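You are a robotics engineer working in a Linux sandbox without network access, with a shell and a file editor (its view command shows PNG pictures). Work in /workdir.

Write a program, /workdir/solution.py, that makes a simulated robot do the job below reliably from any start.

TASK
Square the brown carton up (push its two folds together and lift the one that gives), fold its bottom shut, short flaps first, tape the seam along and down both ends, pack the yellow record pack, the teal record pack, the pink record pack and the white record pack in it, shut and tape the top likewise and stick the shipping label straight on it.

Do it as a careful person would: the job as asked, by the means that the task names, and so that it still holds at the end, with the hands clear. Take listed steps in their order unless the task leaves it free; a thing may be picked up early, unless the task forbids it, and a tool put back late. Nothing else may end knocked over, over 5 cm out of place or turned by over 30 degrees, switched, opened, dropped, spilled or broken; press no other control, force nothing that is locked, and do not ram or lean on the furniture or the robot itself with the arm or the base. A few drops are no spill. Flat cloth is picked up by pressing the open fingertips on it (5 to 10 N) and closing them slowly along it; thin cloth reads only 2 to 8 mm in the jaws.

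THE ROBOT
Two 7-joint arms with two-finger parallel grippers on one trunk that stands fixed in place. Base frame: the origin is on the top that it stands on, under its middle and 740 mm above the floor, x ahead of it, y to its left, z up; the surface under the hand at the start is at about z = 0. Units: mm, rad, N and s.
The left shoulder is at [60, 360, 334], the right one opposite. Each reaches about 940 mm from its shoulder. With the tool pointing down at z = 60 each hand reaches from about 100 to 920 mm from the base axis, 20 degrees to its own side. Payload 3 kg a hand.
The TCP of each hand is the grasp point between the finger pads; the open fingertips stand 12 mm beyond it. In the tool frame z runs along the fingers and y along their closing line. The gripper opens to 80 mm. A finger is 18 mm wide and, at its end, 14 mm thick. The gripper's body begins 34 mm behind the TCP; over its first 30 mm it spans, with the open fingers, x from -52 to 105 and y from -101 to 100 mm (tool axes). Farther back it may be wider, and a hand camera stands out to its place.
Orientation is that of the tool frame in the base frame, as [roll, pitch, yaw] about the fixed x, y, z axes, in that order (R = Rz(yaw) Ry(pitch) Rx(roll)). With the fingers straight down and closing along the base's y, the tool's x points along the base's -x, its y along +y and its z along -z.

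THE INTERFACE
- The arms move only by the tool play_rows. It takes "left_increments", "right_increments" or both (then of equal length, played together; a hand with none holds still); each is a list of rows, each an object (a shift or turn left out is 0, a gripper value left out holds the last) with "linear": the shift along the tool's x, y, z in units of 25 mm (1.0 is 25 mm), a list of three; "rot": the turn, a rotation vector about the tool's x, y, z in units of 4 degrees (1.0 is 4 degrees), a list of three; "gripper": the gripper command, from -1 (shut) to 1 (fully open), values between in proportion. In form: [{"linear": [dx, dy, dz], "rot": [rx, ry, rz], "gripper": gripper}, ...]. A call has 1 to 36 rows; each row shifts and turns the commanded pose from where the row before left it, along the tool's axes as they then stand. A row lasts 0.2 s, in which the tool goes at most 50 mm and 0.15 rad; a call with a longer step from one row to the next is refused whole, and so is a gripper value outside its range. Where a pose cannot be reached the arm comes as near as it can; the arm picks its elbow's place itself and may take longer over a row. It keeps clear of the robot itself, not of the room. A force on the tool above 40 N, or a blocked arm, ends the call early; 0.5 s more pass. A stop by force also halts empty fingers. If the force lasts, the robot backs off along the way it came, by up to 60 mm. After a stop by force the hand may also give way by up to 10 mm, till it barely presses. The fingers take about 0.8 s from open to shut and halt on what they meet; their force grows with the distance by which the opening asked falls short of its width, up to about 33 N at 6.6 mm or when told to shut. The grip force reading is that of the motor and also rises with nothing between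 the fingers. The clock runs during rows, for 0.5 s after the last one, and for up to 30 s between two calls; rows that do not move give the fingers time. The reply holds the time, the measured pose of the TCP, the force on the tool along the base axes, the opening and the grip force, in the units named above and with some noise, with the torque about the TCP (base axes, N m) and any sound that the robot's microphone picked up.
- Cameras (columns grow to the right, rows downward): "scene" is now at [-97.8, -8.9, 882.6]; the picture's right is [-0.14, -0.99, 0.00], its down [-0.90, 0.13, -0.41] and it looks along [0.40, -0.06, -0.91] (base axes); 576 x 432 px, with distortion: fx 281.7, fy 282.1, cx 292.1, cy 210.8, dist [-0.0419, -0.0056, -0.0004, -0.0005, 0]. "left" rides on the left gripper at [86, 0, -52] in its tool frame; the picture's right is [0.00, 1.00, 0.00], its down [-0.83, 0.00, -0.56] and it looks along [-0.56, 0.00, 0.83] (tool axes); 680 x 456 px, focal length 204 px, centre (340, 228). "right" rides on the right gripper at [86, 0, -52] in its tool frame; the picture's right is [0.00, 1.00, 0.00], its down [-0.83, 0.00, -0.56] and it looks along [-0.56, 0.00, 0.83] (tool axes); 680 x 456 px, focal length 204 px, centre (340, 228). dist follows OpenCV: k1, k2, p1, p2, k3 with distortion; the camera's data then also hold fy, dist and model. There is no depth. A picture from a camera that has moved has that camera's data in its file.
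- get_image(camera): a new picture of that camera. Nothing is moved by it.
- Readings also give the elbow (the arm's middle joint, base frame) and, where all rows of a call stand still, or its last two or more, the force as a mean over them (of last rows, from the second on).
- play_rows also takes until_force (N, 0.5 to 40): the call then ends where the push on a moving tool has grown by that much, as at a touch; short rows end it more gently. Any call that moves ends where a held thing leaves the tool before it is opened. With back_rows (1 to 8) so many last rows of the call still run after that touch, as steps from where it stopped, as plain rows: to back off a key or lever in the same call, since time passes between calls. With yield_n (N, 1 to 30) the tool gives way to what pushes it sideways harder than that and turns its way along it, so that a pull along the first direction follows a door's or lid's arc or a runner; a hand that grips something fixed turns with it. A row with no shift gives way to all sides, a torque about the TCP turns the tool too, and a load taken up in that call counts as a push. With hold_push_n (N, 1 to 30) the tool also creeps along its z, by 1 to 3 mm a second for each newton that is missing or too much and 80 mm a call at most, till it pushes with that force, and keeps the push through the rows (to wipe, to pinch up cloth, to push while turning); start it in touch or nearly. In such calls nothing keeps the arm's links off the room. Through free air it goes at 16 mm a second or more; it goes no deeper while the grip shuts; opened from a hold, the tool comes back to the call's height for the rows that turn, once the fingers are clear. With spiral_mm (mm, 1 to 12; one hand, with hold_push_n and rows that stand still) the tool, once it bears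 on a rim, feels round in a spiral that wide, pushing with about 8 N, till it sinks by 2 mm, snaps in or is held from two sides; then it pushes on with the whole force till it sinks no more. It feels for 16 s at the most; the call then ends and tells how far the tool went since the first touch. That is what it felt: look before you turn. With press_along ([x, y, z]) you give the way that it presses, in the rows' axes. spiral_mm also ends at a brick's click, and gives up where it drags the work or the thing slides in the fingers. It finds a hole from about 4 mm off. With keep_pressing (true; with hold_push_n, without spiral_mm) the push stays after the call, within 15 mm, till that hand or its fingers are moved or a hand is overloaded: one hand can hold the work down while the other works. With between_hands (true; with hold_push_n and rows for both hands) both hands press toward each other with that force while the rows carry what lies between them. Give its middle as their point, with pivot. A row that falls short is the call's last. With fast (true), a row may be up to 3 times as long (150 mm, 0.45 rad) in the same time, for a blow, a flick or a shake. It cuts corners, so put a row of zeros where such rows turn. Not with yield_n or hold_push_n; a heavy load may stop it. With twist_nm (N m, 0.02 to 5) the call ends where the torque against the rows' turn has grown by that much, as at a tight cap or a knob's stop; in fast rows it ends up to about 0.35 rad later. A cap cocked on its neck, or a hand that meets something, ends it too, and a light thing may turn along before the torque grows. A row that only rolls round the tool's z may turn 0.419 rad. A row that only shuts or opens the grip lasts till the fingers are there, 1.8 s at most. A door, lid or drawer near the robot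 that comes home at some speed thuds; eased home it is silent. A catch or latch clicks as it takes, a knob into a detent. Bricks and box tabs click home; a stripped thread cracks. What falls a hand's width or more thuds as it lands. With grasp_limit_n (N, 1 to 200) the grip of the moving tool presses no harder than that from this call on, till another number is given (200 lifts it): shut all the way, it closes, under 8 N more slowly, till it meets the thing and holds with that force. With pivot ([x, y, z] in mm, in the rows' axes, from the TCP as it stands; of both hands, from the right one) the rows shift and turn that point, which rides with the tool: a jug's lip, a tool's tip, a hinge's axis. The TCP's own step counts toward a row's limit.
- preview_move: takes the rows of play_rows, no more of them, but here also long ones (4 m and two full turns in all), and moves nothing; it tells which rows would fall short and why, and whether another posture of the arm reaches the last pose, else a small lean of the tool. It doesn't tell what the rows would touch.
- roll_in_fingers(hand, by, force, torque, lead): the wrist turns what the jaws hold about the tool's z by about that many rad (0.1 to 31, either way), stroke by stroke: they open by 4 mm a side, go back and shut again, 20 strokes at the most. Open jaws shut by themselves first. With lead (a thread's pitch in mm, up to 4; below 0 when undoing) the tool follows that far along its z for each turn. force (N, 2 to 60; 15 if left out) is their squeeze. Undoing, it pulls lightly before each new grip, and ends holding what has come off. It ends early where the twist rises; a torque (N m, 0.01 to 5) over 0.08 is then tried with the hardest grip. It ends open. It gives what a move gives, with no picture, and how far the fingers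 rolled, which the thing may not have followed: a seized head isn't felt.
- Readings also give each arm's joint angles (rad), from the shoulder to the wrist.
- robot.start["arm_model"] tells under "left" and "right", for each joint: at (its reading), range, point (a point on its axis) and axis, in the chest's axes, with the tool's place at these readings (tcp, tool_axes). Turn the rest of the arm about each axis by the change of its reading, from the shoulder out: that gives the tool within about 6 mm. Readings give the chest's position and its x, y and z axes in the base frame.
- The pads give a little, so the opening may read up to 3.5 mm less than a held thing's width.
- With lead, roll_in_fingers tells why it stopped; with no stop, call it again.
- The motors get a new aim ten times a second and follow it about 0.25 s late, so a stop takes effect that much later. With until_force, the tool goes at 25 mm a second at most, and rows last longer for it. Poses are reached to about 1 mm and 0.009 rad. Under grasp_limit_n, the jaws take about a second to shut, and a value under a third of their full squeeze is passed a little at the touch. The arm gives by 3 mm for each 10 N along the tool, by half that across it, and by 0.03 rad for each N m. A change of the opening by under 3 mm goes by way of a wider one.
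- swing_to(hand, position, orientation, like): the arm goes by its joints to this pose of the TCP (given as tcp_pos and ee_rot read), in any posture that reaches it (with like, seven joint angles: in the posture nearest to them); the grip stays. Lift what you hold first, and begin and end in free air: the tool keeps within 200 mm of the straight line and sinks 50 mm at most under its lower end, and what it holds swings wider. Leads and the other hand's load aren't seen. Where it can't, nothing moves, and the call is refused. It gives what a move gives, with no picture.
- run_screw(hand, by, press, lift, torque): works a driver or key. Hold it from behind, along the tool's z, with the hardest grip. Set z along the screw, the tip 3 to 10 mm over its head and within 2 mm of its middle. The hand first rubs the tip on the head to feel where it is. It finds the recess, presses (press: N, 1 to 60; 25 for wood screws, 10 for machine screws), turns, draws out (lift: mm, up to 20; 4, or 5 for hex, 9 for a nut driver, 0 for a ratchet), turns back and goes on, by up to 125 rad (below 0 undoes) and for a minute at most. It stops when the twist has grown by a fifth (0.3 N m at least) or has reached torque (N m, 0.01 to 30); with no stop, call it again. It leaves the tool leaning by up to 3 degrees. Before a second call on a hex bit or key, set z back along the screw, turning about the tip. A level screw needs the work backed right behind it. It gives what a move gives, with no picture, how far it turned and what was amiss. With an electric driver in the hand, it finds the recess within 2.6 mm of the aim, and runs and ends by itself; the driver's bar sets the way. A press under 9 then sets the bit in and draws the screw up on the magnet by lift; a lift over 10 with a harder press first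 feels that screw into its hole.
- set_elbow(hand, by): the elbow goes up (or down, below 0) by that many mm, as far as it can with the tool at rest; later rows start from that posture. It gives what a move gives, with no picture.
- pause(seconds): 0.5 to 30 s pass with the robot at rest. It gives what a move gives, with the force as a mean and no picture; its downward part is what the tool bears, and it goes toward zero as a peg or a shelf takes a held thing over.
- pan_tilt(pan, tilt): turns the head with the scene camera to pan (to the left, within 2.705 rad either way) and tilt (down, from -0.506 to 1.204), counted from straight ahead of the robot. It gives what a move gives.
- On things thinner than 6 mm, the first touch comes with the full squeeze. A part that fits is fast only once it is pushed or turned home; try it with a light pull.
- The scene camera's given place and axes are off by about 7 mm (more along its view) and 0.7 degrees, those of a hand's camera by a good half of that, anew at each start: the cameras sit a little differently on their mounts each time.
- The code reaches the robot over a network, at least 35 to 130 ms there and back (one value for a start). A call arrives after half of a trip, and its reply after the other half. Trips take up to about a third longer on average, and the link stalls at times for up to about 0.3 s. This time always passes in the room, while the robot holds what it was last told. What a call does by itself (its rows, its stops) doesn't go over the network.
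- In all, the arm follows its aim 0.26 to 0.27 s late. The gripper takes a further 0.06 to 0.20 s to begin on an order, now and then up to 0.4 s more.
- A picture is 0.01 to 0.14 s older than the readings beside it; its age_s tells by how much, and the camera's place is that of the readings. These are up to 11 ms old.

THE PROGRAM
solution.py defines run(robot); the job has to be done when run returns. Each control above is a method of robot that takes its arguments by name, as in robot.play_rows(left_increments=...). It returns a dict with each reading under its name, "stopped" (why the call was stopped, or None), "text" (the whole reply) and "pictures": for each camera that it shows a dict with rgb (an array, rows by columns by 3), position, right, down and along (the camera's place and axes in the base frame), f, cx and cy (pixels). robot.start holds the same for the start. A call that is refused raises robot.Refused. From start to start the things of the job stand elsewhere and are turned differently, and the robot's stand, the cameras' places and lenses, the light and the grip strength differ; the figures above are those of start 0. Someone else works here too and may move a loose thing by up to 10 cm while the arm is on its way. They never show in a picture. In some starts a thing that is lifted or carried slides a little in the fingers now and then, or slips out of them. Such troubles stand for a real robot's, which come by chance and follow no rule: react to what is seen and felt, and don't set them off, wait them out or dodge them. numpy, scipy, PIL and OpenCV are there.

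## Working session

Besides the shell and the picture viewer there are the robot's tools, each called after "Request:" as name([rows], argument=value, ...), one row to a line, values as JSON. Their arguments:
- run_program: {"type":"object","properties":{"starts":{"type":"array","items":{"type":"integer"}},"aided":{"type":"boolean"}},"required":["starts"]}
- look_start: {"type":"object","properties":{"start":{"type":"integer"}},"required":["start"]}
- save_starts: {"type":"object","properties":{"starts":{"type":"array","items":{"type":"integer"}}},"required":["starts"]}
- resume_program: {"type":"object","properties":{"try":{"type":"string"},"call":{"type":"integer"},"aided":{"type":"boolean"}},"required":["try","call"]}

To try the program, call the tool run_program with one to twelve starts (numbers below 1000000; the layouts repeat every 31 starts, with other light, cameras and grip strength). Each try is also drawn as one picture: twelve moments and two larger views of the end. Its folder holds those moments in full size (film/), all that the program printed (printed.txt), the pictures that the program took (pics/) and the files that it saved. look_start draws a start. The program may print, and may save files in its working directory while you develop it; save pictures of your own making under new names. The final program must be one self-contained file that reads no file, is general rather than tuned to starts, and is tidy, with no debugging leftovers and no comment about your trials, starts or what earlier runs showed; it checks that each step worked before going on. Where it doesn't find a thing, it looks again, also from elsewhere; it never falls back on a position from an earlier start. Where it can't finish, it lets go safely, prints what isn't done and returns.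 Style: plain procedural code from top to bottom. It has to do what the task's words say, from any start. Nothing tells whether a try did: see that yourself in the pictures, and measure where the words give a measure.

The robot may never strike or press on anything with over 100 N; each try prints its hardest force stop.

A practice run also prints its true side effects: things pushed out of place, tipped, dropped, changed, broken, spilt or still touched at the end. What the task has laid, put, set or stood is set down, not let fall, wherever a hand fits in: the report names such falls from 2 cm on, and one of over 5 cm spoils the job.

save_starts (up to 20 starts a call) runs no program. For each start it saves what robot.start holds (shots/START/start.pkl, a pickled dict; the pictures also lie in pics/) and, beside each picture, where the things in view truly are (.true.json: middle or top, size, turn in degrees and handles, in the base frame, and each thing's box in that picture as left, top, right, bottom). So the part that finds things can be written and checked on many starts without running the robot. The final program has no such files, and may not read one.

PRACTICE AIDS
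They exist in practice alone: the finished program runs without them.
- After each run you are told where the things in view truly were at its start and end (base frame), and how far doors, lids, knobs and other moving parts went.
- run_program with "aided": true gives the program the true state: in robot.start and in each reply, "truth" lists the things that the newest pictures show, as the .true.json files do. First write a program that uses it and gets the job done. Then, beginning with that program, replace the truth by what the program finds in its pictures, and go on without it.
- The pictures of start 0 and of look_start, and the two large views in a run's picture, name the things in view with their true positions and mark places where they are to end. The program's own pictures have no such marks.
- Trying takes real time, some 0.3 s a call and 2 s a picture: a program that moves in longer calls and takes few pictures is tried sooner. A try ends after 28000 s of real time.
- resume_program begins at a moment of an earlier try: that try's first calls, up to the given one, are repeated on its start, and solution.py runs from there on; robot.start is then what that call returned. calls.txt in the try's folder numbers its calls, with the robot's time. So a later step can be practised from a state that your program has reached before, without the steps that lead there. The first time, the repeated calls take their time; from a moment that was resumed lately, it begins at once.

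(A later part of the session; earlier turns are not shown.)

```bash
cd /workdir; cat src/c_see.py
```

```text
# ---------------------------------------------------------------- pictures
# A colour is (brightness, red against green, green against blue) in logarithms, counted from the table's colour.

CAMERAS = (L, R, SCENE)
BLURS = (0.6, 1.2, 2.4, 4.8, 9.6)
COLOURS = dict(  # each with how much it may differ
    table=((0.1, 0, 0), (0.8, 0.07, 0.08)), card=((-0.4, 0.09, 0.08), (0.9, 0.08, 0.11)),
    yellow=((-0.1, 0.06, 0.6), (0.8, 0.12, 0.36)), teal=((-0.4, -0.6, -0.18), (0.9, 0.42, 0.2)),
    pink=((0, 0.28, -0.24), (0.8, 0.2, 0.16)), white=((0.3, -0.1, -0.18), (0.7, 0.1, 0.14)),
    black=((-1.3, -0.03, -0.08), (0.7, 0.25, 0.3)), slate=((-0.9, -0.14, -0.27), (0.7, 0.13, 0.17)),
    red=((-0.3, 0.75, -0.17), (0.9, 0.35, 0.2)), orange=((-0.3, 0.27, 0.45), (0.8, 0.15, 0.25)),
    steel=((-0.1, -0.12, -0.22), (1.2, 0.12, 0.16)))
MOUNTS = dict(error=np.zeros(18),  # for each camera, the shift and the turn (rad) by which its data are off
              spread=np.diag(np.kron((0.55, 0.55, 1), (5, 5, 9, 0.009, 0.009, 0.009)) ** 2))


def colours(rgb):
    red, green, blue = np.moveaxis(np.log(rgb + np.float32(8)), -1, 0)
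    return np.stack([(red + green + blue) / 3, red - green, green - blue], -1)


def columns(view):
    return 6 * CAMERAS.index(view['camera']) + np.arange(6)


def mount(view, errors):
    """Sets the camera's place and axes, allowing for the errors of its mount."""
    given, error = np.column_stack([view['right'], view['down'], view['along']]), errors[columns(view)]
    view.update(eye=view['position'] + given @ error[:3], axes=given @ Rotation.from_rotvec(error[3:]).as_matrix())


def bulge(view, squared):
    k1, k2 = view.get('dist', (0, 0))[:2]
    return 1 + (k1 + k2 * np.minimum(squared, 3)) * np.minimum(squared, 3)


def pixels(view, points):
    """Rows and columns in which the points show; those outside the picture come to lie on its border."""
    v = (points - view['eye']) @ view['axes']
    x, y = (v[..., k] / np.maximum(v[..., 2], 1e-3) for k in (0, 1))
    scale, (high, wide) = bulge(view, x * x + y * y), view['rgb'].shape[:2]
    return (np.clip(view['cy'] + view.get('fy', view['f']) * scale * y, 0, high - 1).astype(int),
            np.clip(view['cx'] + view['f'] * scale * x, 0, wide - 1).astype(int))


def rays(view, row, column):
    x, y = (column + 0.5 - view['cx']) / view['f'], (row + 0.5 - view['cy']) / view.get('fy', view['f'])
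    scale = np.ones_like(x)
    for _ in range(4):
        scale = bulge(view, (x * x + y * y) / scale ** 2)
    return unit(np.stack([x, y, scale], -1)) @ view['axes'].T


def first_hit(eye, directions, blocks):
    """How far rays go before they meet one of the boxes."""
    nearest = np.full(directions.shape[:-1], np.inf)
    for block in blocks:
        inward = np.linalg.inv(block['axes']).T
        pace = 1 / (directions @ inward + 1e-9)
        middle, half = (block['centre'] - eye) @ inward * pace, block['half'] * np.abs(pace)
        enter, leave = (middle - half).max(-1), (middle + half).min(-1)
        nearest = np.where((enter < leave) & (enter > 0), np.minimum(nearest, enter), nearest)
    return nearest


def shown(view, points, blur=0):
    """The colours at the points, blurred over about so many mm."""
    level = np.searchsorted(BLURS[:-1], 0.7 * blur * view['f'] / length(points - view['eye']))
    return view['colours'][(level, *pixels(view, points))] - STATE[view['camera'], 'table colour']


def in_sight(view, points):
    row, column = pixels(view, points)
    return view['free'][row // 4, column // 4] > length(points - view['eye']) - 10


def prepared(camera, picture):
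    """A picture with its colours, and with how far each ray goes before the robot hides the rest."""
    view = dict(picture, camera=camera)
    mount(view, MOUNTS['error'])
    view['colours'] = np.array([colours(cv2.GaussianBlur(np.float32(view['rgb']), None, blur)) for blur in BLURS])
    view['rays'] = rays(view, *np.mgrid[1.5:view['rgb'].shape[0]:4, 1.5:view['rgb'].shape[1]:4])
    free = first_hit(view['eye'], view['rays'], FIXED[1:3])
    for hand in (L, R):
        palm = moved_box(box((0, 0, -70), (44, 206, 78)), measured(hand))
        free = np.minimum(free, first_hit(view['eye'], view['rays'], [FOOT[hand], palm]))
        for centre, radius in zip(*balls(hand, joints(hand), opened(width(hand)))):
            ahead = view['rays'] @ (centre - view['eye'])
            hit = (ahead > 0) & (length(centre - view['eye']) ** 2 - ahead ** 2 < (1.2 * radius + 3) ** 2)
            free[hit] = np.minimum(free[hit], ahead[hit] - radius)
    view['free'] = view['past robot'] = np.pad(free[1:-1, 1:-1], 1)
    if (camera, 'table colour') not in STATE:
        table = np.array([(x, y, 0) for x in range(0, 600, 15) for y in range(-750, 400, 15)])
        STATE[camera, 'table colour'] = np.median(view['colours'][1][pixels(view, table[in_sight(view, table)])], 0)
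    return view


def look(*cameras):
    return [prepared(camera, STATE['robot'].get_image(camera=camera)['pictures'][camera]) for camera in cameras]


def likeness(seen, colour):
    usual, leeway = np.moveaxis(colour, -2, 0)
    return 1 / (1 + length((seen - usual) / leeway) ** 4 / 2)


def contrast(a, b):
    return length((a - b) / vec(0.3, 0.06, 0.08))


def mount_rows(view, points, normals):
    """How the places at which the points are seen move along the normals with the errors of the mounts."""
    result = np.zeros((len(points), 18))
    result[:, columns(view)] = np.hstack([normals @ view['axes'], np.cross(points - view['eye'], normals) @ view['axes']])
    return result


def dark_patch(view, point):
    """The ray to the middle of the dark patch that shows near the point, and the patch's size."""
    top, left = np.subtract(pixels(view, point), 65)
    _, seen, _, blurred, _ = view['colours'][:, top:top + 130, left:left + 130].sum(-1)
    row, column = np.add(np.unravel_index(blurred[45:85, 45:85].argmin(), (40, 40)), 45)
    dark = cv2.morphologyEx(np.uint8(seen < blurred[row, column] + 0.75), cv2.MORPH_OPEN, np.ones((9, 9)))
    _, patches, stats, centres = cv2.connectedComponentsWithStats(dark)
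    return rays(view, *centres[patches[row, column], ::-1] + (top, left)), stats[patches[row, column], -1]


def see_fingers(view):
    """Measures how a hand camera sits, if it shows the dark pads of the open fingers clearly."""
    p, axes = measured(view['camera'])
    pads = [p + axes @ vec(0, side * 45.4, 2.5) for side in (1, -1)]
    directions, sizes = zip(*(dark_patch(view, pad) for pad in pads))
    if max(sizes) > min(1.2 * min(sizes), 3200):
        return
    for pad, ray in zip(pads, directions):
        normals = frame(ray, axes[:, 1]).T[:2]
        slopes, spread = mount_rows(view, np.array([pad, pad]), normals), MOUNTS['spread']
        gain = spread @ slopes.T @ np.linalg.inv(slopes @ spread @ slopes.T + 0.2 * np.eye(2))
        MOUNTS['error'] = MOUNTS['error'] + gain @ (normals @ (pad - view['eye']) - slopes @ MOUNTS['error'])
        MOUNTS['spread'] = spread - gain @ slopes @ spread


# ---------------------------------------------------------------- fitting shapes to pictures
# A shape is a list of parts (edges, box or None).  An edge is a point, its direction, the normals of the face
# in front of it and of the face behind it, and the colour of the face in front.

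@lru_cache(None)
def box_edges(colour, size):
    edges, sides = [], np.vstack([np.eye(3), -np.eye(3)])
    for front, back in ((front, back) for front in sides for back in sides if front @ back == 0):
        along = np.cross(back, front)
        shares = np.linspace(-1, 1, 2 * round(abs(along @ size) / (4 + max(size) / 25)) + 1)[1::2]
        edges += [((front + back + share * along) * size / 2, along, front, back, *COLOURS[colour]) for share in shares]
    return np.array(edges)


def solid(colour, centre, size, axes=np.eye(3)):
    return placed(box_edges(colour, size), (vec(*centre), axes)), box(centre, size, axes)


def sheet(colour, centre, size, axes=np.eye(3)):
    edges = box_edges(colour, (*size, 0))
    return placed(edges[edges[:, 2, 2] > 0] * vec(1, 1, 1, 0, 1, 1)[:, None], (vec(*centre), axes)), None


def disc(colour, centre, normal, radius, count):
    spokes = rot(normal, np.arange(count) * 360 / count) @ frame(normal, X)[:, 0]
    return np.array([(centre + radius * out, np.cross(out, normal), normal, 0 * Z, *COLOURS[colour])
                     for out in spokes]), None


def drum(colour, centre, radius, thick):
    """The round face of a cylinder that stands along z."""
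    edges = []
    for out in rot(Z, np.arange(0, 360, 12)) @ X:
        for end in (Z, -Z):
            edges.append((centre + radius * out + thick / 2 * end, np.cross(end, out), out, end, *COLOURS[colour]))
            edges += [(centre + radius * out + share * thick * end, end, *rot(end, vec(6, -6)) @ out, *COLOURS[colour])
                      for share in (-0.4, -0.2, 0, 0.2, 0.4)]
    return np.array(edges), box(centre, (1.5 * radius, 1.5 * radius, thick))


def placed(edges, pose):
    result = np.broadcast_to(edges, pose[0].shape[:-1] + edges.shape).copy()
    result[..., :4, :] = edges[:, :4] @ pose[1].swapaxes(-1, -2)[..., None, :, :]
    result[..., 0, :] += pose[0][..., None, :]
    return result


def outline(view, edges):
    """Which of the edges are in sight and on an outline, and for these the way outward as the camera sees it."""
    v = unit(edges[..., 0, :] - view['eye'])
    along, front, back = np.einsum('...kj,...j->k...', edges[..., 1:4, :], v)
    chosen = (np.abs(along) < 0.94) & (front < -0.08) & (back >= -0.08)
    chosen[chosen] = in_sight(view, edges[..., 0, :][chosen])
    return chosen, unit(np.cross(edges[..., 1, :][chosen], v[chosen]))


def response(inside, outside, colour):
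    """From 0 to 1, how much two colours side by side look like the edge of a face of that colour."""
    step = contrast(inside, outside) ** 2
    return likeness(inside, colour) * step / (1 + step)


def rough_scores(edges, poses, views, leeway):
    """For each pose, how well the pictures show the edges within about leeway mm."""
    total, count = 0, len(edges) * len(views) / 12
    edges = placed(edges, poses)
    for view in views:
        chosen, out = outline(view, edges)
        points, colour = edges[..., 0, :][chosen], edges[..., 4:, :][chosen]
        inside, outside = (shown(view, points + side * leeway * out, leeway / 3) for side in (-1, 1))
        total += np.bincount(np.nonzero(chosen)[0], response(inside, outside, colour), len(edges)).astype(float)
        count += chosen.sum(1)
    return total / count


def matches(view, edges, blocks, reach):
    """The edges that should show, the ways outward, how far out each does show, and how clearly."""
    chosen, out = outline(view, edges)
    v = edges[chosen, 0] - view['eye']
    behind = first_hit(view['eye'], unit(v + 2 * out), blocks) - length(v)
    clear = behind > np.where(edges[chosen, 3].any(1), 15, -15)
    chosen, out, v = np.flatnonzero(chosen)[clear], out[clear], v[clear]
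    pitch = np.maximum(max(reach / 8, 0.5), 0.6 * length(v) / view['f'])[:, None]
    across = edges[chosen, :1] + (np.arange(-13.5, 14) * pitch)[..., None] * out[:, None]
    seen = shown(view, across, 0.7 * pitch)
    inside = sum(share * seen[:, 4 - k:23 - k] for k, share in enumerate((0.25, 0.25, 0.2, 0.2, 0.1)))
    outside = sum(share * seen[:, 5 + k:24 + k] for k, share in enumerate((0.25, 0.25, 0.2, 0.2, 0.1)))
    step = contrast(inside, outside)
    clarity = response(inside, outside, edges[chosen, None, 4:])[:, 1:-1]
    clarity *= (step[:, 1:-1] >= step[:, :-2]) & (step[:, 1:-1] >= step[:, 2:]) & in_sight(view, across[:, 5:22])
    clarity /= 1 + (np.arange(-8, 9) / 8) ** 2
    return chosen, out, (clarity.argmax(1) - 8) * pitch[:, 0], clarity.max(1), pitch[:, 0]


def fit(shape, posed, values, spreads, views, leeway):
    """Adjusts the values (two shifts, a turn and the shape's own) and the mounts till the edges lie where they show."""
    def edges_at(values):
        return placed(np.vstack([edges for edges, _ in shape(*values[3:])]), posed(values[:3]))

    count = len(values)
    start = now = np.hstack([values, MOUNTS['error']])
    known = np.linalg.inv(block_diag(np.diag(np.square(spreads)), MOUNTS['spread']))
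    for reach in leeway * vec(1.8, 1.2, 0.8, 0.5, 0.4):
        pose, edges = posed(now[:3]), edges_at(now[:count])
        blocks = [moved_box(block, pose) for _, block in shape(*now[3:count]) if block]
        changes = np.stack([edges_at(now[:count] + step)[:, 0] - edges[:, 0] for step in np.eye(count)], -1)
        found = []
        for view in views:
            mount(view, now[count:])
            chosen, out, *rest = matches(view, edges, blocks, reach)
            found.append((np.hstack([(out[:, None] @ changes[chosen])[:, 0], -mount_rows(view, edges[chosen, 0], out)]), *rest))
        slopes, offsets, clarity, pitch = map(np.concatenate, zip(*found))
        change = 0 * now
        for tolerance in (5, 3, 2, 1.5):
            agreed = clarity / (1 + ((offsets - slopes @ change) / pitch / tolerance) ** 4)
            weighted = slopes.T * agreed / (3 + 6 * pitch ** 2)
            spread = np.linalg.inv(known + weighted @ slopes)
            change = spread @ (weighted @ offsets + known @ (start - now))
        now = now + change
    return dict(pose=posed(now[:3]), values=now[:count], share=agreed.sum() / (len(agreed) + 15 * len(views)),
                mounts=dict(error=now[count:], spread=spread[count:, count:]))


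def moved_box(block, pose):
    return dict(centre=pose[0] + pose[1] @ block['centre'], half=block['half'], axes=pose[1] @ block['axes'])


def moved_shape(shape, pose):
    return [(placed(edges, pose), block and moved_box(block, pose)) for edges, block in shape]


def locate(name, shape, views, pose, reach=(120, 120, 36), leeway=12, own=(), plane=np.eye(3), spreads=None):
    """Finds a shape that has shifted and turned in a plane, within reach of the pose.

    own holds (value, spread) for each of the shape's arguments.
    """
    def posed(values):
        return pose[0] + values[..., :2] @ plane.T[:2], rot(plane[:, 2], values[..., 2]) @ pose[1]

    others = [block for thing, block in THINGS.items() if thing != name]
    for view in views:
        mount(view, MOUNTS['error'])
        view['free'] = np.minimum(view['past robot'], first_hit(view['eye'], view['rays'], others))
    expected, doubts = np.reshape(own, (-1, 2)).T
    edges = np.random.default_rng(0).permutation(np.vstack([edges for edges, _ in shape(*expected)]))
    pitch = vec(1, 1, 60 / length(np.cross(edges[:, 0], plane[:, 2] @ pose[1])).max()) * 1.2 * leeway
    grid = np.stack(np.meshgrid(*(np.arange(-k, k + 1) for k in np.round(reach / pitch))), -1).reshape(-1, 3)
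    for block in [] if own else others:
        grid = grid[gap(posed(grid * pitch)[0], 10, block) > 0]
    for count in (40, 120, 400):
        few = edges[:max(count, 300000 // len(grid))]
        parts = np.array_split(grid, len(grid) * len(few) // 30000 + 1)
        scores = np.hstack([rough_scores(few, posed(part * pitch), views, leeway) for part in parts])
        grid = grid[np.argsort(-scores)[:len(grid) // 10 + 100]]
    tried = [0 * Z]
    for candidate in grid:
        if len(tried) < 4 and np.abs(candidate - tried).max(1).min() > (len(tried) > 1):
            tried.append(candidate)
    fits = [fit(shape, posed, np.hstack([candidate * pitch, expected]), (*(spreads or 2 * pitch), *doubts), views, leeway)
            for candidate in tried]
    for found in fits:
        found['stayed'] = steps(pose, found['pose'], 25, 0.17) == 1
    return max(fits, key=lambda found: found['share'] * (1 + 0.08 * (found is fits[0]) + 0.2 * found['stayed']))


# ---------------------------------------------------------------- the shapes of the things

def pack_shape(colour):
    records = [disc('black', 16 * out + 14 * Z, out, 72, 20) for out in (Y, -Y)]
    return [solid(colour, 0 * Z, (184, 32, 184)), sheet('white', 92 * Z, (68, 24))] + records


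HANDLE, ROLL, ROLLER = vec(-88, -17, 0), vec(36.3, 10, 0), vec(141.3, -50.7, 0)  # the middles of the tape gun's parts


def gun_shape():
    """The tape gun's handle and the face of its roll, and then its other parts."""
    hidden = [disc(colour, ROLL - 24.5 * Z, -Z, radius, 30)[0] for colour, radius in (('orange', 53.7), ('red', 36.3))]
    return [solid('red', tuple(HANDLE), (128, 20.5, 26)), disc('orange', ROLL + 24.5 * Z, Z, 53.7, 48),
            disc('red', ROLL + 24.5 * Z, Z, 36.3, 20), disc('black', ROLLER + 25 * Z, Z, 12, 12),
            drum('orange', ROLL, 53.7, 49), solid('orange', (124, -12, 0), (84, 1, 48), rot(Z, -50)),
            sheet('steel', (12, -8, -29), (107, 55), rot(X, 180)),
            *((edges[edges[:, 0, 1] > 20], box((30, -10, -28), (140, 56, 2))) for edges in hidden)]


SHAPES = dict(
    leaflet=[solid('white', (0, 0, 135), (420, 3, 300), rot(X, -30))],
    gun=gun_shape(),
    carton=[solid('card', 6 * Z, (388, 388, 12))],
    yellow=pack_shape('yellow'), teal=pack_shape('teal'), pink=pack_shape('pink'),
    feeder=[solid('slate', (-29, 0, -38), (106, 114, 73)), sheet('white', 0 * Z, (114, 76))],
    white=pack_shape('white'))
BOUNDS = dict({name: shape[0][1] for name, shape in SHAPES.items() if name != 'carton'},
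              feeder=box((-26, 0, -38), (118, 120, 74)), gun=box(0 * Z, (306, 126, 30)))
LIES = dict(  # the origin's height, the heading give or take so much, and the share of the edges that has to show
    leaflet=(0, -90, 50, 0.4), gun=(29, 0, 80, 0.22), carton=(0, -90, 40, 0.15), feeder=(75, 180, 80, 0.3),
    **{name: (92, -90, 90, 0.24) for name in PACKS})


def tilted(lift, pitch, roll):
    """The pose of a gun with its handle over the origin and its lowest point so high above it."""
    axes = rot(Y, -pitch) @ rot(X, roll)
    lowest = min((edges[:, 0] @ axes[2]).min() for edges, _ in SHAPES['gun'])
    return (lift - lowest) * Z - axes @ HANDLE * (X + Y), axes


def label_shape(lift, pitch, roll):
    edges, _ = sheet('white', lift * Z, (114, 76), rot(Y, -pitch) @ rot(X, roll))
    return [(edges[edges[:, 0, 0] + edges[:, 0, 1] < 35], None)]  # the corner by which it is held is left out


def lying_shape(skew):
    axes = np.column_stack([X, Y, rot(Y, skew) @ Z])
    return [solid('card', (0, 0, 93.5 * cos(skew)), (215, 388, 184), axes)]


def upright_shape(height, skew, short, near, far):
    """The carton with its upper flaps at these angles; the origin lies in the middle of its rim."""
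    u, v = rot(Z, skew / 2) @ X, rot(Z, -skew / 2) @ Y
    parts = [solid('card', (0, 0, -height / 2), (215, 184, height - 2), np.column_stack([u, v, Z]))]
    for side, angle in ((1, far), (-1, near)):
        for hinge, along, wide, bend in ((side * 91.5 * v, side * u, 210, angle),
                                         (side * 107 * u - 4 * Z, -side * v, 174, short)):
            axes = frame(Z, along) @ rot(X, bend)
            parts.append(solid('card', hinge + 45 * axes[:, 2], (wide, 4, 90), axes))
    return parts


# ---------------------------------------------------------------- finding the things

def accept(name, found, least=0.17):
    """The pose of a fit, if enough of its edges show.  A clear fit also tells more about the cameras' mounts."""
    if found['share'] < least:
        raise Unseen('the %s is not seen' % name)
    if found['share'] > 0.3:
        MOUNTS.update(found['mounts'])
        MOUNTS['spread'] += np.diag(np.tile(np.repeat((0.1, 0.0003), 3), 3) ** 2)
    return found['pose']


def note(name, pose):
    PLACES[name] = pose
    if name in BOUNDS:
        THINGS[name] = moved_box(BOUNDS[name], pose)


def see(name, views, anywhere=False):
    """Finds a thing near its last place or anywhere on the table, and tells whether it has stayed in place."""
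    height, heading, turn, least = LIES[name]
    pose, reach = (vec(300, -180, height), rot(Z, heading)), (320, 620, turn)
    if not anywhere:
        pose, reach = PLACES[name], (120, 120, 30)
    found = locate(name, lambda: SHAPES[name], views, pose, reach, leeway=12 if height else 17)
    note(name, accept(name, found, least + 0.04 * anywhere))
    return found['stayed']


def red_ray(view):
    """The camera's place, and the way from there to where most of the tape gun's red shows."""
    ways = np.moveaxis(np.mgrid[-160:640:8, -1120:480:8, 45:46][..., 0], 0, -1) - view['eye']
    red = in_sight(view, view['eye'] + ways)
    red &= likeness(shown(view, view['eye'] + ways, 3), np.array(COLOURS['red'])) > 0.7
    others = [block for thing, block in THINGS.items() if thing not in ('gun', 'feeder', 'leaflet')]
    red &= first_hit(view['eye'], unit(ways), others) > length(ways) + 60
    amount = cv2.GaussianBlur(np.float32(red), None, 6, borderType=cv2.BORDER_CONSTANT)
    if amount.max() < 0.05:
        raise Unseen('the gun is not seen')
    return view['eye'], ways[np.unravel_index(amount.argmax(), amount.shape)]


def see_fallen_gun(views):
    """Finds the gun on either side or edge, with an end propped up, or on top of something."""
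    def located(rest, spreads):
        spot = eye + way * (holding(*tilted(*rest), (HANDLE, np.eye(3)))[0] - eye)[2] / way[2]
        return locate('gun', lambda *own: moved_shape(SHAPES['gun'], tilted(*own)), views,
                      (spot * (X + Y), np.eye(3)), (130, 130, 180), own=list(zip(rest, spreads)))

    eye, way = red_ray(views[0])
    tops = [0, 75] + [STATE['rim'][0][2] + 30] if 'rim' in STATE else [0]
    lying = [located((lift, 0, 0), (2 + lift / 15, 1 + lift / 30, 2 + lift / 30)) for lift in tops]
    others = [located((0, pitch, roll), (5, 7, 14)) for pitch in (-50, -33, -16, 3, 22) for roll in (0, 90, 180, -90)]
    lying, found = (max(fits, key=lambda found: found['share']) for fits in (lying, others))
    found = found if found['share'] > 1.1 * lying['share'] else lying
    note('gun', holding(*accept('gun', found, 0.22), tilted(*found['values'][3:])))


def see_table(views):
    found = locate('table', lambda: [sheet('table', 0 * Z, (700, 1300))], views, (vec(300, -180, 0), np.eye(3)),
                   reach=(200, 300, 0), leeway=14)
    middle, _ = accept('table', found, 0.1)
    STATE['table'] = middle + vec(350, -650, 0)  # its far right corner
    THINGS['wall'] = box(middle + vec(400, 0, 300), (100, 3000, 1500))


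def see_lying(views):
    """Finds the squared carton on its side, and tells whether it has stayed in place."""
    centre, u = STATE['lying']
    found = locate('carton', lying_shape, views, (centre - 94 * Z, frame(Z, u)), leeway=14, own=[(8, 6)])
    middle, axes = accept('carton', found)
    if abs(found['values'][3]) > 22:
        raise Trouble('the carton has not stayed square')
    STATE['lying'] = middle + 94 * Z, axes[:, 0]
    return found['stayed']


def see_upright(views, other_flaps=()):
    """Finds the upright carton, whose flaps may also stand in other ways, and tells whether it has stayed in place."""
    def located(flaps):
        skew = (0, 7) if flaps[0] < 80 and not top_up(rim) else (0, 1)
        return locate('carton', lambda *own: upright_shape(rim[2], *own), views, (rim, frame(Z, u)),
                      own=[skew] + [(angle, 2 if angle > 80 else 7) for angle in flaps])

    rim, u = STATE['rim']
    fits = {flaps: located(flaps) for flaps in {STATE['flaps'], *other_flaps}}
    flaps = max(fits, key=lambda flaps: fits[flaps]['share'])
    middle, axes = accept('carton', fits[flaps])
    STATE.update(rim=(middle, axes[:, 0]), flaps=flaps)
    return fits[flaps]['stayed']


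def see_held(name, grip):
    """The right hand's pose in the frame of the thing that it holds, which may have slid between the fingers.

    Little shows of a pack, so it counts as turned only where that fits the picture clearly better.
    """
    (p, axes), back, views = measured(R), (-grip[0], np.eye(3)), look(R)
    shape = moved_shape(SHAPES[name][:4], back)
    along, margin = (1, 0.08) if name in PACKS else (12, 0)
    slid, swung = (locate(name, lambda: shape, views, (p, axes @ grip[1].T), vec(along, 12, turn), leeway=5,
                          plane=axes @ rot(X, 90), spreads=(along / 4, 3, turn / 3)) for turn in (1, 18))
    origin, turned = (swung if swung['share'] > slid['share'] + margin else slid)['pose']
    return grip[0] + (p - origin) @ turned, turned.T @ axes


def see_label(views, middle, free, held):
    """The middle of the label, which lies about level near that place, and the angle by which it is turned."""
    found = locate('label', label_shape, views, (middle, frame(Z, free)), reach=(45, 45, 35), leeway=9,
                   own=[(4, 4), (0, 4), (7, 5)] if held else [(0, 0.1)] * 3)
    seen, axes = accept('label', found)
    return seen, wrapped(azimuth(axes[:, 0]) - azimuth(free))


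def share_of(colour, views, points):
    """The share of the points in sight that show this colour."""
    seen = np.vstack([shown(view, points[in_sight(view, points)], 2) for view in views])
    like, card = (likeness(seen, np.array(COLOURS[name])) for name in (colour, 'card'))
    return np.sum(like > np.maximum(card, 0.3)) / max(len(seen), 1)
```

```bash
cd /workdir; cat src/b_arm.py; cat src/z_dev.py; cat src/c_truth.py; cat dev/drop_exp.py
```

```text
# ---------------------------------------------------------------- the arms: postures and swings

LOWEST = vec(-2.862, -1.728, -2.862, 0.105, -2.862, -0.576, -3.648)
HIGHEST = vec(2.862, 1.728, 2.862, 3.037, 2.862, 3.124, 2.077)
EASY = vec(0, 0, 0, 2.3, 0, 1.2, -0.8)
ASIDE = {L: vec(-2.1, 0.25, 0.7, 1.9, -0.2, 1.1, -0.6), R: vec(0.15, -0.3, -1.6, 2.1, -0.3, 1.1, -0.6)}
SHOULDER = {L: vec(60, 360, 334), R: vec(60, -360, 334)}
FOOT = {hand: box((-40, SHOULDER[hand][1], 15), (220, 190, 30)) for hand in (L, R)}
SIGN = {L: -1, R: 1}
UPPER_ARM, FOREARM, WRIST = vec(82.5, 0, 316), vec(-82.5, 0, 384), vec(-88, 0, 207)
FIXED = [box((0, 0, 450), (50, 50, 900)), box((0, 0, 25), (110, 110, 50)), box((0, 0, 75), (190, 46, 30)),
         box((300, -150, -20), (900, 1600, 40))]  # the head's post, its foot, its bracket and the table


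def ball_rows(*strings):
    """Balls (link, x, y, z, radius) from strings of them (link, first centre, last centre, radius, count)."""
    return np.array([(link, *centre, radius) for link, first, last, radius, count in strings
                     for centre in np.linspace(first, last, count)])


BODY = ball_rows(
    (6, (0, 47, 3), (0, 56, -30), 9, 3), (6, (0, -47, 3), (0, -56, -30), 9, 3),
    (6, (0, -82, -54), (0, 82, -54), 21, 7), (6, (0, -80, -90), (0, 80, -90), 22, 5), (6, (0, 0, -85), 0, 32, 1),
    (6, (-36, 0, -65), 0, 21, 1), (6, (93, 0, -66), 0, 20, 1), (6, (60, 0, -87), 0, 8, 1),
    (6, (-45, 45, -138), 0, 24, 1), (6, (0, 0, -135), (0, 0, -255), 46, 4),
    (4, (0, -5, 0), (0, 75, 0), 50, 3), (4, (0, 85, -50), (0, 60, -160), 32, 3),
    (4, (0, 0, -200), (0, 0, -310), 56, 3), (3, (0, -55, 0), (0, 55, 0), 58, 3),
    (2, (0, 0, 250), (0, 0, 90), 58, 3), (0, (0, -65, 0), (0, 65, 0), 60, 3), (0, (0, 0, -100), (0, 0, -300), 62, 4))
AT_PALM, AT_WRIST, AT_FOREARM, AT_UPPER_ARM, AT_SHOULDER, AT_BASE = 6, 27, 30, 39, 42, 45  # where parts begin in BODY


def about_z(angle):
    c, s, o = np.cos(angle), np.sin(angle), np.zeros_like(angle)
    return np.stack([c, -s, o, s, c, o, o, o, o + 1], -1).reshape(np.shape(angle) + (3, 3))


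def about_y(angle):
    c, s, o = np.cos(angle), np.sin(angle), np.zeros_like(angle)
    return np.stack([c, o, s, o, o + 1, o, -s, o, c], -1).reshape(np.shape(angle) + (3, 3))


def links(hand, q):
    """Origins and axes of the seven links in the postures q; the last link is the tool."""
    axes = [np.eye(3)]
    for k in range(7):
        axes.append(axes[-1] @ (about_y(q[..., k]) if k % 2 else about_z(SIGN[hand] * q[..., k])))
    elbow = SHOULDER[hand] + axes[3] @ UPPER_ARM
    wrist = elbow + axes[4] @ FOREARM
    shoulder = np.broadcast_to(SHOULDER[hand], elbow.shape)
    origins = [shoulder, shoulder, shoulder, elbow, wrist, wrist, wrist + axes[6] @ WRIST]
    return np.stack(origins, -2), np.stack(axes[1:], -3)


def tool(hand, q):
    origins, axes = links(hand, q)
    return origins[..., 6, :], axes[..., 6, :, :]


def balls(hand, q, body=BODY):
    origins, axes = links(hand, q)
    k = body[:, 0].astype(int)
    return origins[..., k, :] + (axes[..., k, :, :] @ body[:, 1:4, None])[..., 0], body[:, 4]


def opened(opening):
    """The arm's balls with the fingers opened so wide."""
    body = BODY.copy()
    body[:AT_PALM, 2] -= np.sign(body[:AT_PALM, 2]) * (40 - opening / 2)
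    return body


def postures(hand, pose):
    """Postures, all somewhat different, that put the tool in this pose."""
    q7 = np.linspace(LOWEST[6], HIGHEST[6], 230)
    flange = pose[1] @ about_z(-SIGN[hand] * q7)
    back = np.einsum('nji,nj->ni', flange, SHOULDER[hand] - pose[0] + flange @ WRIST)
    a, b = length(UPPER_ARM), length(FOREARM)
    found = []
    with np.errstate(invalid='ignore'):
        q4 = np.arccos((length(back) ** 2 - a * a - b * b) / (2 * a * b)) + np.arccos(UPPER_ARM @ FOREARM / (a * b))
        folded = -FOREARM - about_y(-q4) @ UPPER_ARM
        for wrist_side in (1, -1):
            q6 = wrist_side * np.arccos(folded[:, 2] / length(back[:, ::2])) - np.arctan2(back[:, 0], back[:, 2])
            q6 = wrapped(q6 - 1.3, 2 * np.pi) + 1.3
            turned = np.einsum('nij,nj->ni', about_y(q6), back)
            q5 = wrapped(np.arctan2(0, folded[:, 0]) - np.arctan2(turned[:, 1], turned[:, 0]), 2 * np.pi)
            upper = flange @ about_y(-q6) @ about_z(-q5) @ about_y(-q4)
            for side in (1, -1):
                q1 = np.arctan2(side * upper[:, 1, 2], side * upper[:, 0, 2])
                q2 = side * np.arccos(np.clip(upper[:, 2, 2], -1, 1))
                q3 = np.arctan2(side * upper[:, 2, 1], -side * upper[:, 2, 0])
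                found.append(np.stack([SIGN[hand] * q1, q2, SIGN[hand] * q3, q4, SIGN[hand] * q5, q6, q7], 1))
    found = np.vstack(found)
    kept = np.empty((0, 7))
    for q in found[((found > LOWEST + 0.02) & (found < HIGHEST - 0.02)).all(1)]:
        if (np.abs(kept - q).max(1) > 0.12).all():
            kept = np.vstack([kept, q])
    return kept


def trace(hand, starts, way):
    """The postures (step, start, joint) through which the arm follows the way, moving its joints the least."""
    result = [np.atleast_2d(starts)]
    for p, wanted in in_step({hand: way}, 25, 0.12)[hand][1:]:
        q = result[-1]
        for _ in range(3):
            origins, axes = links(hand, q)
            spins = np.where(np.arange(7)[:, None] % 2, axes[..., 1], SIGN[hand] * axes[..., 2])
            jacobian = np.concatenate([np.cross(spins, origins[:, 6:] - origins) / 1000, spins], -1)
            error = np.hstack([(p - origins[:, 6]) / 1000, np.cross(axes[:, 6], wanted, axis=-2).sum(-1) / 2])
            normal = jacobian.swapaxes(1, 2) @ jacobian + 1e-5 * np.eye(6)
            q = q + (jacobian @ np.linalg.solve(normal, error[..., None]))[..., 0]
        result.append(q)
    return np.array(result)


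def room():
    return FIXED + list(THINGS.values())


def from_itself(centres, radii):
    """How near the hand, with what it carries, comes to its own arm."""
    near, far = AT_FOREARM - len(BODY), AT_UPPER_ARM - len(BODY)
    return apart(centres[..., :near, :], radii[:near], centres[..., far:, :], radii[far:])


def strain(hand, traced, work=(), alone=False):
    """For each start of a trace, how near it comes to joint limits and to things (1 is about touching).

    The hand and wrist may enter the boxes in work.  If alone, the other arm counts only with its base.
    """
    slack = np.minimum(traced - LOWEST, HIGHEST - traced).min((0, 2)).clip(-1)
    slack[np.abs(np.diff(traced, axis=0, prepend=traced[:1])).max((0, 2)) > 0.5] = -1
    beside = slack.clip(-0.2) + np.abs(traced[0] - traced[0, :, None]).max(-1)  # the arm may take a neighbour's course
    slack = np.minimum(slack, beside.min(1))
    c, r = balls(hand, traced)
    c2, r2 = balls(other(hand), joints(other(hand)), BODY[AT_BASE if alone else AT_PALM:])

    def nearest(first, last, blocks):
        return [gap(c[..., first:last, :], r[first:last], block).min((0, 2)) for block in blocks]

    def from_mate(first, last):
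        return [apart(c[..., first:last, :], r[first:last], c2, r2).min(0)]

    others = [block for block in room() if not any(block is entered for entered in work)]
    palm = np.min(nearest(AT_PALM, AT_WRIST, others) + from_mate(AT_PALM, AT_WRIST), 0)
    arm = np.min(nearest(AT_WRIST, AT_BASE, others) + from_mate(AT_WRIST, AT_BASE)
                 + nearest(AT_FOREARM + 3, AT_BASE, work), 0)
    own = from_itself(c, r).min(0)
    inward = (SIGN[hand] * (links(hand, traced)[0][..., 3, 1] - SHOULDER[hand][1])).max(0)
    stretch = 0.55 - traced[..., 3].min(0).clip(0)
    return (np.exp(-palm / 3) + np.exp(-slack / 0.04) + np.exp(-arm / 12) + np.exp(-own / 12) + np.exp(stretch / 0.08)
            + ((inward - 60).clip(0) / 400) ** 2 + 0.03 * length(traced[0] - EASY))


def ranked(hand, way, work=(), alone=False):
    """(strain, posture) for the postures in which the way can be begun, the best one first."""
    starts = postures(hand, way[0])
    if not len(starts):
        return [(np.inf, None)]
    costs = strain(hand, trace(hand, starts, way), work, alone)
    costs += (0.1 if hand in LOAD else 0.02) * length(starts - joints(hand))
    slant = np.abs(starts[:, 1])  # with the upper arm upright or low, a swing leaves the posture to chance
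    costs += 0.2 * (slant < 0.15) + 0.1 * (slant - 0.9).clip(0) + 0.3 * (from_itself(*balls(hand, starts)) < 38)
    return [(costs[k], starts[k]) for k in np.argsort(costs)]


def clearance(hand, q, blocks):
    """How much room the arm and its load have in the postures q."""
    load = np.insert(LOAD.get(hand, np.empty((0, 4))), 0, 6, axis=1)
    c, r = balls(hand, q, np.vstack([load, BODY]))
    end = len(load) + AT_SHOULDER
    gaps = [gap(c[..., :end, :], r[:end], block).min(-1) for block in blocks]
    gaps.append(apart(c[..., :end, :], r[:end], *balls(other(hand), joints(other(hand)))) - 30)
    return np.min(gaps + [from_itself(c, r) - 15, 100 * q[..., 3] - 40], 0)


def load_place(hand, q):
    p, axes = tool(hand, q)
    return p + axes @ LOAD.get(hand, np.zeros((1, 4)))[:, :3].mean(0)


def detour(hand, before, tries, after, blocks, beeline):
    """For each of the postures tried, how bad it is to pass through it between two others.

    A load might fall, so it should hang under the hand on a short, low way near the beeline.
    A swing may miss an awkward posture.
    """
    q = np.vstack([np.linspace(before, tries, 5), np.linspace(tries, after, 5)])
    p = load_place(hand, q)
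    way = (length(np.diff(p, axis=0)) * (1 + p[1:, :, 2] / 300)).sum(0)
    astray = (length((p[:, :, None] - beeline)[..., :2]).min(-1) ** 2).mean(0) / 10
    upended = 1500 * (tool(hand, q)[1][..., 2, 2] + 0.3).clip(0).mean(0)
    awkward = ((0.45 - np.minimum(tries - LOWEST, HIGHEST - tries)).clip(0) ** 2).sum(1) * 10
    awkward += (np.abs(tries[:, 1]) - 0.7).clip(0) + np.exp(-clearance(hand, tries, blocks) / 40)
    return ((way + astray + upended if hand in LOAD else 0.4 * way) + 500 * awkward
            + 80 * (length(tries - before) ** 2 + length(tries - after) ** 2))


def route(hand, goal, blocks, seed):
    """Postures from the present one to the goal, with free straight moves of the joints between them."""
    start = joints(hand)
    ends = clearance(hand, np.array([start, goal]), blocks) - 3
    beeline = np.linspace(load_place(hand, start), load_place(hand, goal), 20)
    rear = beeline[:, 0].min() - 80 if hand in LOAD else -np.inf  # a load stays in front, over the table
    random = np.random.default_rng(seed)

    def reach(a, b):
        q = np.linspace(a, b, int(np.abs(b - a).max() / 0.07) + 2)
        need = np.minimum(ends[0] + 25 * length(q - start), ends[1] + 25 * length(q - goal)).clip(max=35)
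        for k in range(0, len(q), 12):
            part = q[k:k + 12]
            tight = (clearance(hand, part, blocks) < need[k:k + 12]) | (load_place(hand, part)[:, 0] < rear)
            if tight.any():
                return q[:k + np.argmax(tight)], False
        return q, True

    def shortened(path):
        short = [start]
        while len(path) > 1:
            path = path[next(k for k in range(len(path) - 1, 0, -1) if k == 1 or reach(path[0], path[k])[1]):]
            short.append(path[0])
        return short

    def grow(tree, q):
        branch = min(tree, key=lambda path: np.sum((path[-1] - q) ** 2))
        free, arrived = reach(branch[-1], q)
        tree += [branch + [k] for k in (free if arrived else free[:-2])[:0:-8][::-1]]
        return arrived

    def eased(path):
        path = [start] + [q for a, b in zip(path, path[1:])
                          for q in np.linspace(a, b, int(length(b - a) / 1.6) + 2)[1:]]
        for scatter in np.linspace(0.25, 0.05, 16 if hand in LOAD else 6):
            for k in range(1, len(path) - 1):
                before, now, after = path[k - 1:k + 2]
                tries = np.vstack([now, random.normal(now, scatter, (80, 7))])
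                best = np.argsort(detour(hand, before, tries, after, blocks, beeline))[:5]
                path[k] = next((tries[n] for n in best
                                if n == 0 or reach(tries[n], before)[1] and reach(tries[n], after)[1]), now)
        return path

    if reach(start, goal)[1]:
        return eased([start, goal])
    trees, found = [[[start]], [[goal]]], []
    for k in range(500):
        scatter = random.normal(0, min(0.3 + k / 60, 1.1), 7)
        grow(trees[k % 2], np.clip(start + (goal - start) * random.uniform() + scatter, LOWEST + 0.2, HIGHEST - 0.2))
        if grow(trees[1 - k % 2], trees[k % 2][-1][-1]):
            found.append(shortened(trees[0][-1] + trees[1][-1][-2::-1]))
            trees = [[[start]], [[goal]]]
        if found and k + 10 * len(found) > 50:
            break
    if not found:
        raise Trouble('there is no free way for the %s arm' % hand)
    return eased(min(found, key=lambda path: length(np.diff(path, axis=0)).sum()))


def legs(hand, a, b):
    """The move from posture a to b, cut into swings in which the tool keeps near to a straight line."""
    p = tool(hand, np.linspace(a, b, 20))[0]
    if length(p - np.linspace(p[0], p[-1], 20)).max() < 160 and p[:, 2].min() > min(p[0, 2], p[-1, 2]) - 35:
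        return [b]
    return legs(hand, a, (a + b) / 2) + legs(hand, (a + b) / 2, b)


def swing(hand, q, blocks, halvings=2):
    """Swings the arm into a posture and tells whether it got there.  A refused swing is halved, or done by rows."""
    pose = tool(hand, q)
    try:
        stopped = command('swing_to', hand=hand, position=pose[0].tolist(), like=q.tolist(),
                          orientation=Rotation.from_matrix(pose[1]).as_euler('xyz').tolist())
    except STATE['robot'].Refused:
        way = list(zip(*tool(hand, np.linspace(joints(hand), q, 6))))
        traced = trace(hand, joints(hand), way)[:, 0]
        free = clearance(hand, traced, blocks)
        within = np.all((traced > LOWEST + 0.02) & (traced < HIGHEST - 0.02))
        if not (within and np.abs(traced[-1] - q).max() < 0.25 and free.min() > min(25, free[0] - 5, free[-1] - 5)):
            halves = (joints(hand) + q) / 2, q
            return halvings > 0 and all(swing(hand, half, blocks, halvings - 1) for half in halves)
        go(hand, *way[1:], stride=30, turn=0.1)
    else:
        if stopped:
            raise Trouble(stopped)
        AIM[hand] = pose if steps(pose, measured(hand), 6, 0.04) == 1 else measured(hand)
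    return np.abs(joints(hand) - q).max() < 0.3


def travel(hand, goal, work=()):
    """Takes the arm to a posture, round everything that is in the way."""
    def roundabout(path):
        p = load_place(hand, np.vstack([np.linspace(a, b, 8) for a, b in zip(path, path[1:])]))
        return length(np.diff(p, axis=0)).sum() - length(p[-1] - p[0])

    blocks = room() + list(work)
    if np.abs(joints(hand) - goal).max() < 0.02:
        return
    for seed in range(0, 12, 4):
        path = route(hand, goal, blocks, seed)
        for more in range(seed + 1, seed + 4):
            if roundabout(path) > 500:
                with suppress(Trouble):
                    path = min(path, route(hand, goal, blocks, more), key=roundabout)
        if all(swing(hand, q, blocks) for a, b in zip(path, path[1:]) for q in legs(hand, a, b)):
            return
    raise Trouble('the %s arm does not get into its posture' % hand)


def take_best(options, work):
    """Travels to the best of the options (strain, {hand: posture}, result) that can be reached; gives its result."""
    failed = []
    for cost, goals, result in sorted(options, key=lambda option: option[0]):
        if cost > 4 or len(failed) > 2:
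            break
        if any(np.abs(goals[hand] - q).max() < 0.6 for hand, q in failed):
            continue
        try:
            for hand in sorted(goals, key=lambda hand: clearance(hand, goals[hand], []) < 10):
                travel(hand, goals[hand], work)
            return result
        except Slipped:
            raise
        except Trouble:
            failed.append((hand, goals[hand]))
    raise Trouble('no posture of the arms reaches there')


def hop(hand, *ways, work=(), alone=False):
    """Takes the arm to the beginning of the way that it can follow best, and tells which one that is."""
    return take_best([(cost, {hand: q}, k) for k, way in enumerate(ways)
                      for cost, q in ranked(hand, way, work, alone)], work)


def hop_both(ways, work=()):
    """Takes both arms to the beginnings of their ways, in postures in which they keep clear of each other."""
    ways = in_step(ways)
    starts, costs, bodies = {}, {}, {}
    for hand in (L, R):
        good = ranked(hand, ways[hand], work, alone=True)
        if good[0][1] is None:
            raise Trouble('the %s arm does not reach there' % hand)
        good = good[:max(4, sum(cost < good[0][0] + 0.3 for cost, _ in good))]
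        costs[hand], starts[hand] = zip(*good[::len(good) // 20 + 1])
        bodies[hand] = balls(hand, trace(hand, np.array(starts[hand]), ways[hand])[::2], BODY[AT_PALM:AT_SHOULDER])
    options = []
    for a, left in enumerate(starts[L]):
        gaps = apart(bodies[L][0][:, a, None], bodies[L][1], *bodies[R]).min(0)
        options += [(costs[L][a] + costs[R][b] + np.exp(-gaps[b] / 10), {L: left, R: right}, None)
                    for b, right in enumerate(starts[R])]
    take_best(options, work)




import sys, pickle, traceback, time
np.set_printoptions(precision=1, suppress=True, linewidth=200)
DEV = dict(n=0, truth={}, fresh={}, was={})
def log(*a):
    with open('log.txt', 'a') as f: print(*a, file=f)
def where():
    out = []; f = sys._getframe(1)
    while f:
        n = f.f_code.co_name
        if f.f_globals.get('DEV') is DEV and n not in ('where', 'command', 'play', 'go', 'shift', 'run', 'look', 'dev_look', 'swing', 'take_best', 'travel', '<genexpr>', '<listcomp>', '<module>', 'part', 'seal', 'stayed'):
            out.append(n + ('.' + f.f_locals['name'] if isinstance(f.f_locals.get('name'), str) and n in ('shut', 'park', 'stow') else ''))
        f = f.f_back
    return '/'.join(out[::-1])
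def keep(r):
    DEV['n'] += 1; DEV['fresh'] = {t['name']: t for t in r.get('truth', [])}; DEV['truth'].update(DEV['fresh']); out = []
    for n, t in sorted(DEV['fresh'].items()):
        if 'now' in t:
            if abs(t['now'] - DEV['was'].get(n, 0)) > 2.5: DEV['was'][n] = t['now']; out.append('%s=%.0f' % (''.join(w[0] for w in n.split()[2:]).replace('tf', 'T').replace('bf', 'B'), t['now']))
        elif n in ('brown carton inside', 'leaflet', 'label feeder') or n.split()[0] in THINGS or n.split()[-1] in THINGS:
            c = vec(*t.get('centre', t.get('top')), 2 * t['yaw'])
            if np.abs(c - DEV['was'].setdefault(n, c)).max() > 3: DEV['was'][n] = c; out.append('%s(%d,%d,%d y%d)' % ('box' if 'carton' in n else n.split()[0].upper(), *c[:3], t['yaw']))
    return ' '.join(out)
def true_upright(T, z):
    s = 1 if z < 250 else -1; A = []; B = []
    for side, o, d in (('front', s, 91.5), ('back', -s, 91.5), ('left', 1j, 107), ('right', -1j, 107)):
        for part in (' wall', ' top flap', ' bottom flap'):
            t = T.get(('brown carton ' + side + part).replace(' front wall', ''))
            if t: A.append(o * (d - (0 if part == ' wall' else 45 * sin(t['now'])))); B.append(complex(*t['centre'][:2]))
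    A, B = np.array(A), np.array(B)
    if len(A) < 2 or A.std() < 35: return
    w = np.sum((B - B.mean()) * (A - A.mean()).conj()); w /= abs(w); c = B.mean() - w * A.mean(); u = -1j * w
    return vec(c.real, c.imag, z), vec(u.real, u.imag, 0)
def dev_look(c):
    r = STATE['robot'].get_image(camera=c); s = keep(r); pic = r['pictures'][c]
    if s: log('#%d look' % DEV['n'], s)
    pickle.dump(dict(cam=c, tag=where(), pic=dict(pic, rgb=cv2.imencode('.png', pic['rgb'])[1]), truth=DEV['fresh'], known=DEV['truth'], things=THINGS, places=PLACES, mounts=MOUNTS, load=LOAD, aim=AIM, state={k: v for k, v in STATE.items() if k not in ('robot', 'readings')}, r={k: v for k, v in STATE['readings'].items() if k not in ('pictures', 'truth')}), open('rec_%03d.pkl' % DEV['n'], 'wb'))
    return prepared(c, pic)
if '_t' not in globals():
    def look(*cameras): return [dev_look(c) for c in cameras]
    _locate, _share_of = locate, share_of
    def locate(name, *a, **k):
        b = _locate(name, *a, **k); log('    see#%d' % DEV['n'], name, b['pose'][0][:2].round(), '%.0f' % azimuth(b['pose'][1][:, 0]), 'sh%.0f' % (100 * b['share']), b['values'].round()); return b
    def share_of(c, *a):
        v = _share_of(c, *a); log('    share#%d' % DEV['n'], c, '%.2f' % v); return 1 if DEV.get('lenient') else v
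KNOWN = ['stops so far', 'stopped', 'text', 'time_s', 'chest position', 'chest axes', 'head pan, tilt', 'truth', 'pictures'] + [h + k for h in (L, R) for k in ('_tcp_pos', '_ee_rot', '_ft_force', '_wrist_torque', '_width', '_grasp_force', '_joint angles', '_elbow', '_mean force')]
_command = command
def command(name, **a):
    sw = name == 'swing_to' and [where(), a['hand'], joints(a['hand']).tolist(), np.round(a['like'], 3).tolist(), joints(other(a['hand'])).tolist(), STATE['readings']['time_s'] + time.process_time() - DEV.get('cpu', 0)]
    try: return _command(name, **a)
    except STATE['robot'].Refused as e: log('  REFUSED', where(), e); a = None; raise
    finally:
        DEV['cpu'] = time.process_time()
        if sw:
            with open('swings.txt', 'a') as f: f.write(repr(sw + [STATE['readings']['time_s'], a and joints(sw[1]).tolist()]) + '\n')
        if a:
            r = STATE['readings']; s = keep(r)
            hs = [h for h in (L, R) if h + '_increments' in a]
            extra = {k[:70]: str(r[k])[:40] for k in r if k not in KNOWN and 'allow' not in k and not k.startswith('stopped')}
            stop = r['stopped'] and ('touch' if "row's line" in r['stopped'] else 'STOP ' + r['stopped'][:110])
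            if name == 'swing_to' and np.abs(joints(a['hand']) - a['like']).max() > .25: extra['MISSED'] = (joints(a['hand']) - a['like']).round(1).tolist()
            if hs or extra or stop or s:
                log('#%d %d %s' % (DEV['n'], r['time_s'], where()), *['%s(%.0f,%.0f,%.0f) F(%d,%d,%d) w%.0f' % (h[0], *measured(h)[0], *force(h).round(), width(h)) for h in hs], s, stop or '', extra or '')
_take_best = take_best
def take_best(options, work):
    c = min(o[0] for o in options)
    if c > .5: log('  COST %.2f' % c, where())
    return _take_best(options, work)
_run = run
def print(*a, file=None, _p=print):
    _p(*a, file=file)
    if not file: log('PRINT', *a)
def run(robot):
    keep(robot.start); DEV['n'] = 0
    try: _run(robot)
    except Exception: log(traceback.format_exc()[-900:])
    look(SCENE); log('END cpu %.0f' % time.process_time())
_t = open('/workdir/src/c_see.py').read(); exec(_t)
def look(*cameras): return [None for c in cameras]
def see_fingers(v): pass
def see_table(v): STATE['table'] = vec(*DEV['table'], 0); THINGS['wall'] = box(STATE['table'] + vec(50, 650, 300), (100, 3000, 1500))
def see(name, views, anywhere=False):
    if name in PLACES: note(name, PLACES[name]); return True
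    t = DEV['truth'][dict(leaflet='leaflet', gun='red tape gun', carton='brown carton inside', feeder='shipping label').get(name, name + ' record pack')]; Q = rot(Z, t['yaw']); c = vec(*t.get('centre', t.get('top'))[:2], LIES[name][0])
    note(name, dict(leaflet=(c - 21.4 * Q[:, 1], Q), carton=(c + Q @ vec(90, 96.5, 0), Q), feeder=(c, rot(Z, -90) @ Q)).get(name, (c, Q))); return True
def see_lying(v): return True
def see_upright(v, o=()): return True
def see_held(n, grip, margin=0): return grip
def see_label(v, m, f, held): return m, 0
def share_of(*a): return 0 if 'lay_label' in where() else 1

def drop_once(rng):
    take_gun([GUN_GRIP])
    lead=[on_seam(GUN_GRIP,*s) for s in ((230, 53, 10, 135, 21), (-60, 53, 10, 135, 21), (-122, 38, 7, 40), (-142, 5, 5))]
    goal=ranked(R,lead,alone=True)[0][1]; blocks=room()+carton(92); path=route(R,goal,blocks,0)
    t=rng.uniform(0,1)**1.5*(len(path)-1); k=int(t)
    for q in path[1:k+1]: swing(R,q,blocks)
    q=path[k]+(path[k+1]-path[k])*(t-k); swing(R,q,blocks)
    p,Q=measured(R); G=Q@GUN_GRIP[1].T
    STATE.pop('held',None); LOAD.clear()
    with suppress(Trouble): go(R,AIM[R],AIM[R],moved(AIM[R],-70*AIM[R][1][:,2]),grip=80)
    with suppress(Trouble): shift(R,3*Z)
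    command('pause',seconds=1.5)
    log('DROP',p.round(),'gz',G[:,2].round(1))
def run(robot):
    keep(robot.start); DEV['n']=0
    STATE.update(robot=robot, readings=robot.start); AIM.update({hand: measured(hand) for hand in (L, R)})
    rng=np.random.default_rng(int(abs(robot.start['pictures']['scene']['rgb'].sum())))
    try:
        for s in job()[:8]: assert attempt(*s)
        put_gun_handy()
        for n in range(4):
            drop_once(rng); retreat()
            try: look_again(); log('FOUND',PLACES['gun'][0].round(),'%.0f'%azimuth(PLACES['gun'][1][:,0]),'tilt %.0f'%np.degrees(np.arccos(np.clip(PLACES['gun'][1][2,2],-1,1))),(PLACES['gun'][0]+PLACES['gun'][1]@vec(-94,-17,0)).round())
            finally: t=DEV['truth']['red tape gun']; log('TRUE #%d'%DEV['n'],t['centre'],t['yaw'],t['tilt'],t['handles'],'fresh' if 'red tape gun' in DEV['fresh'] else '')
            assert attempt('recovering',put_gun_handy,()); log('RECOVERED')
    except Exception as e: log('FAILED',repr(e),[l.split()[-1] for l in traceback.format_exc().split('\n') if 'File' in l])
    look(SCENE)
```

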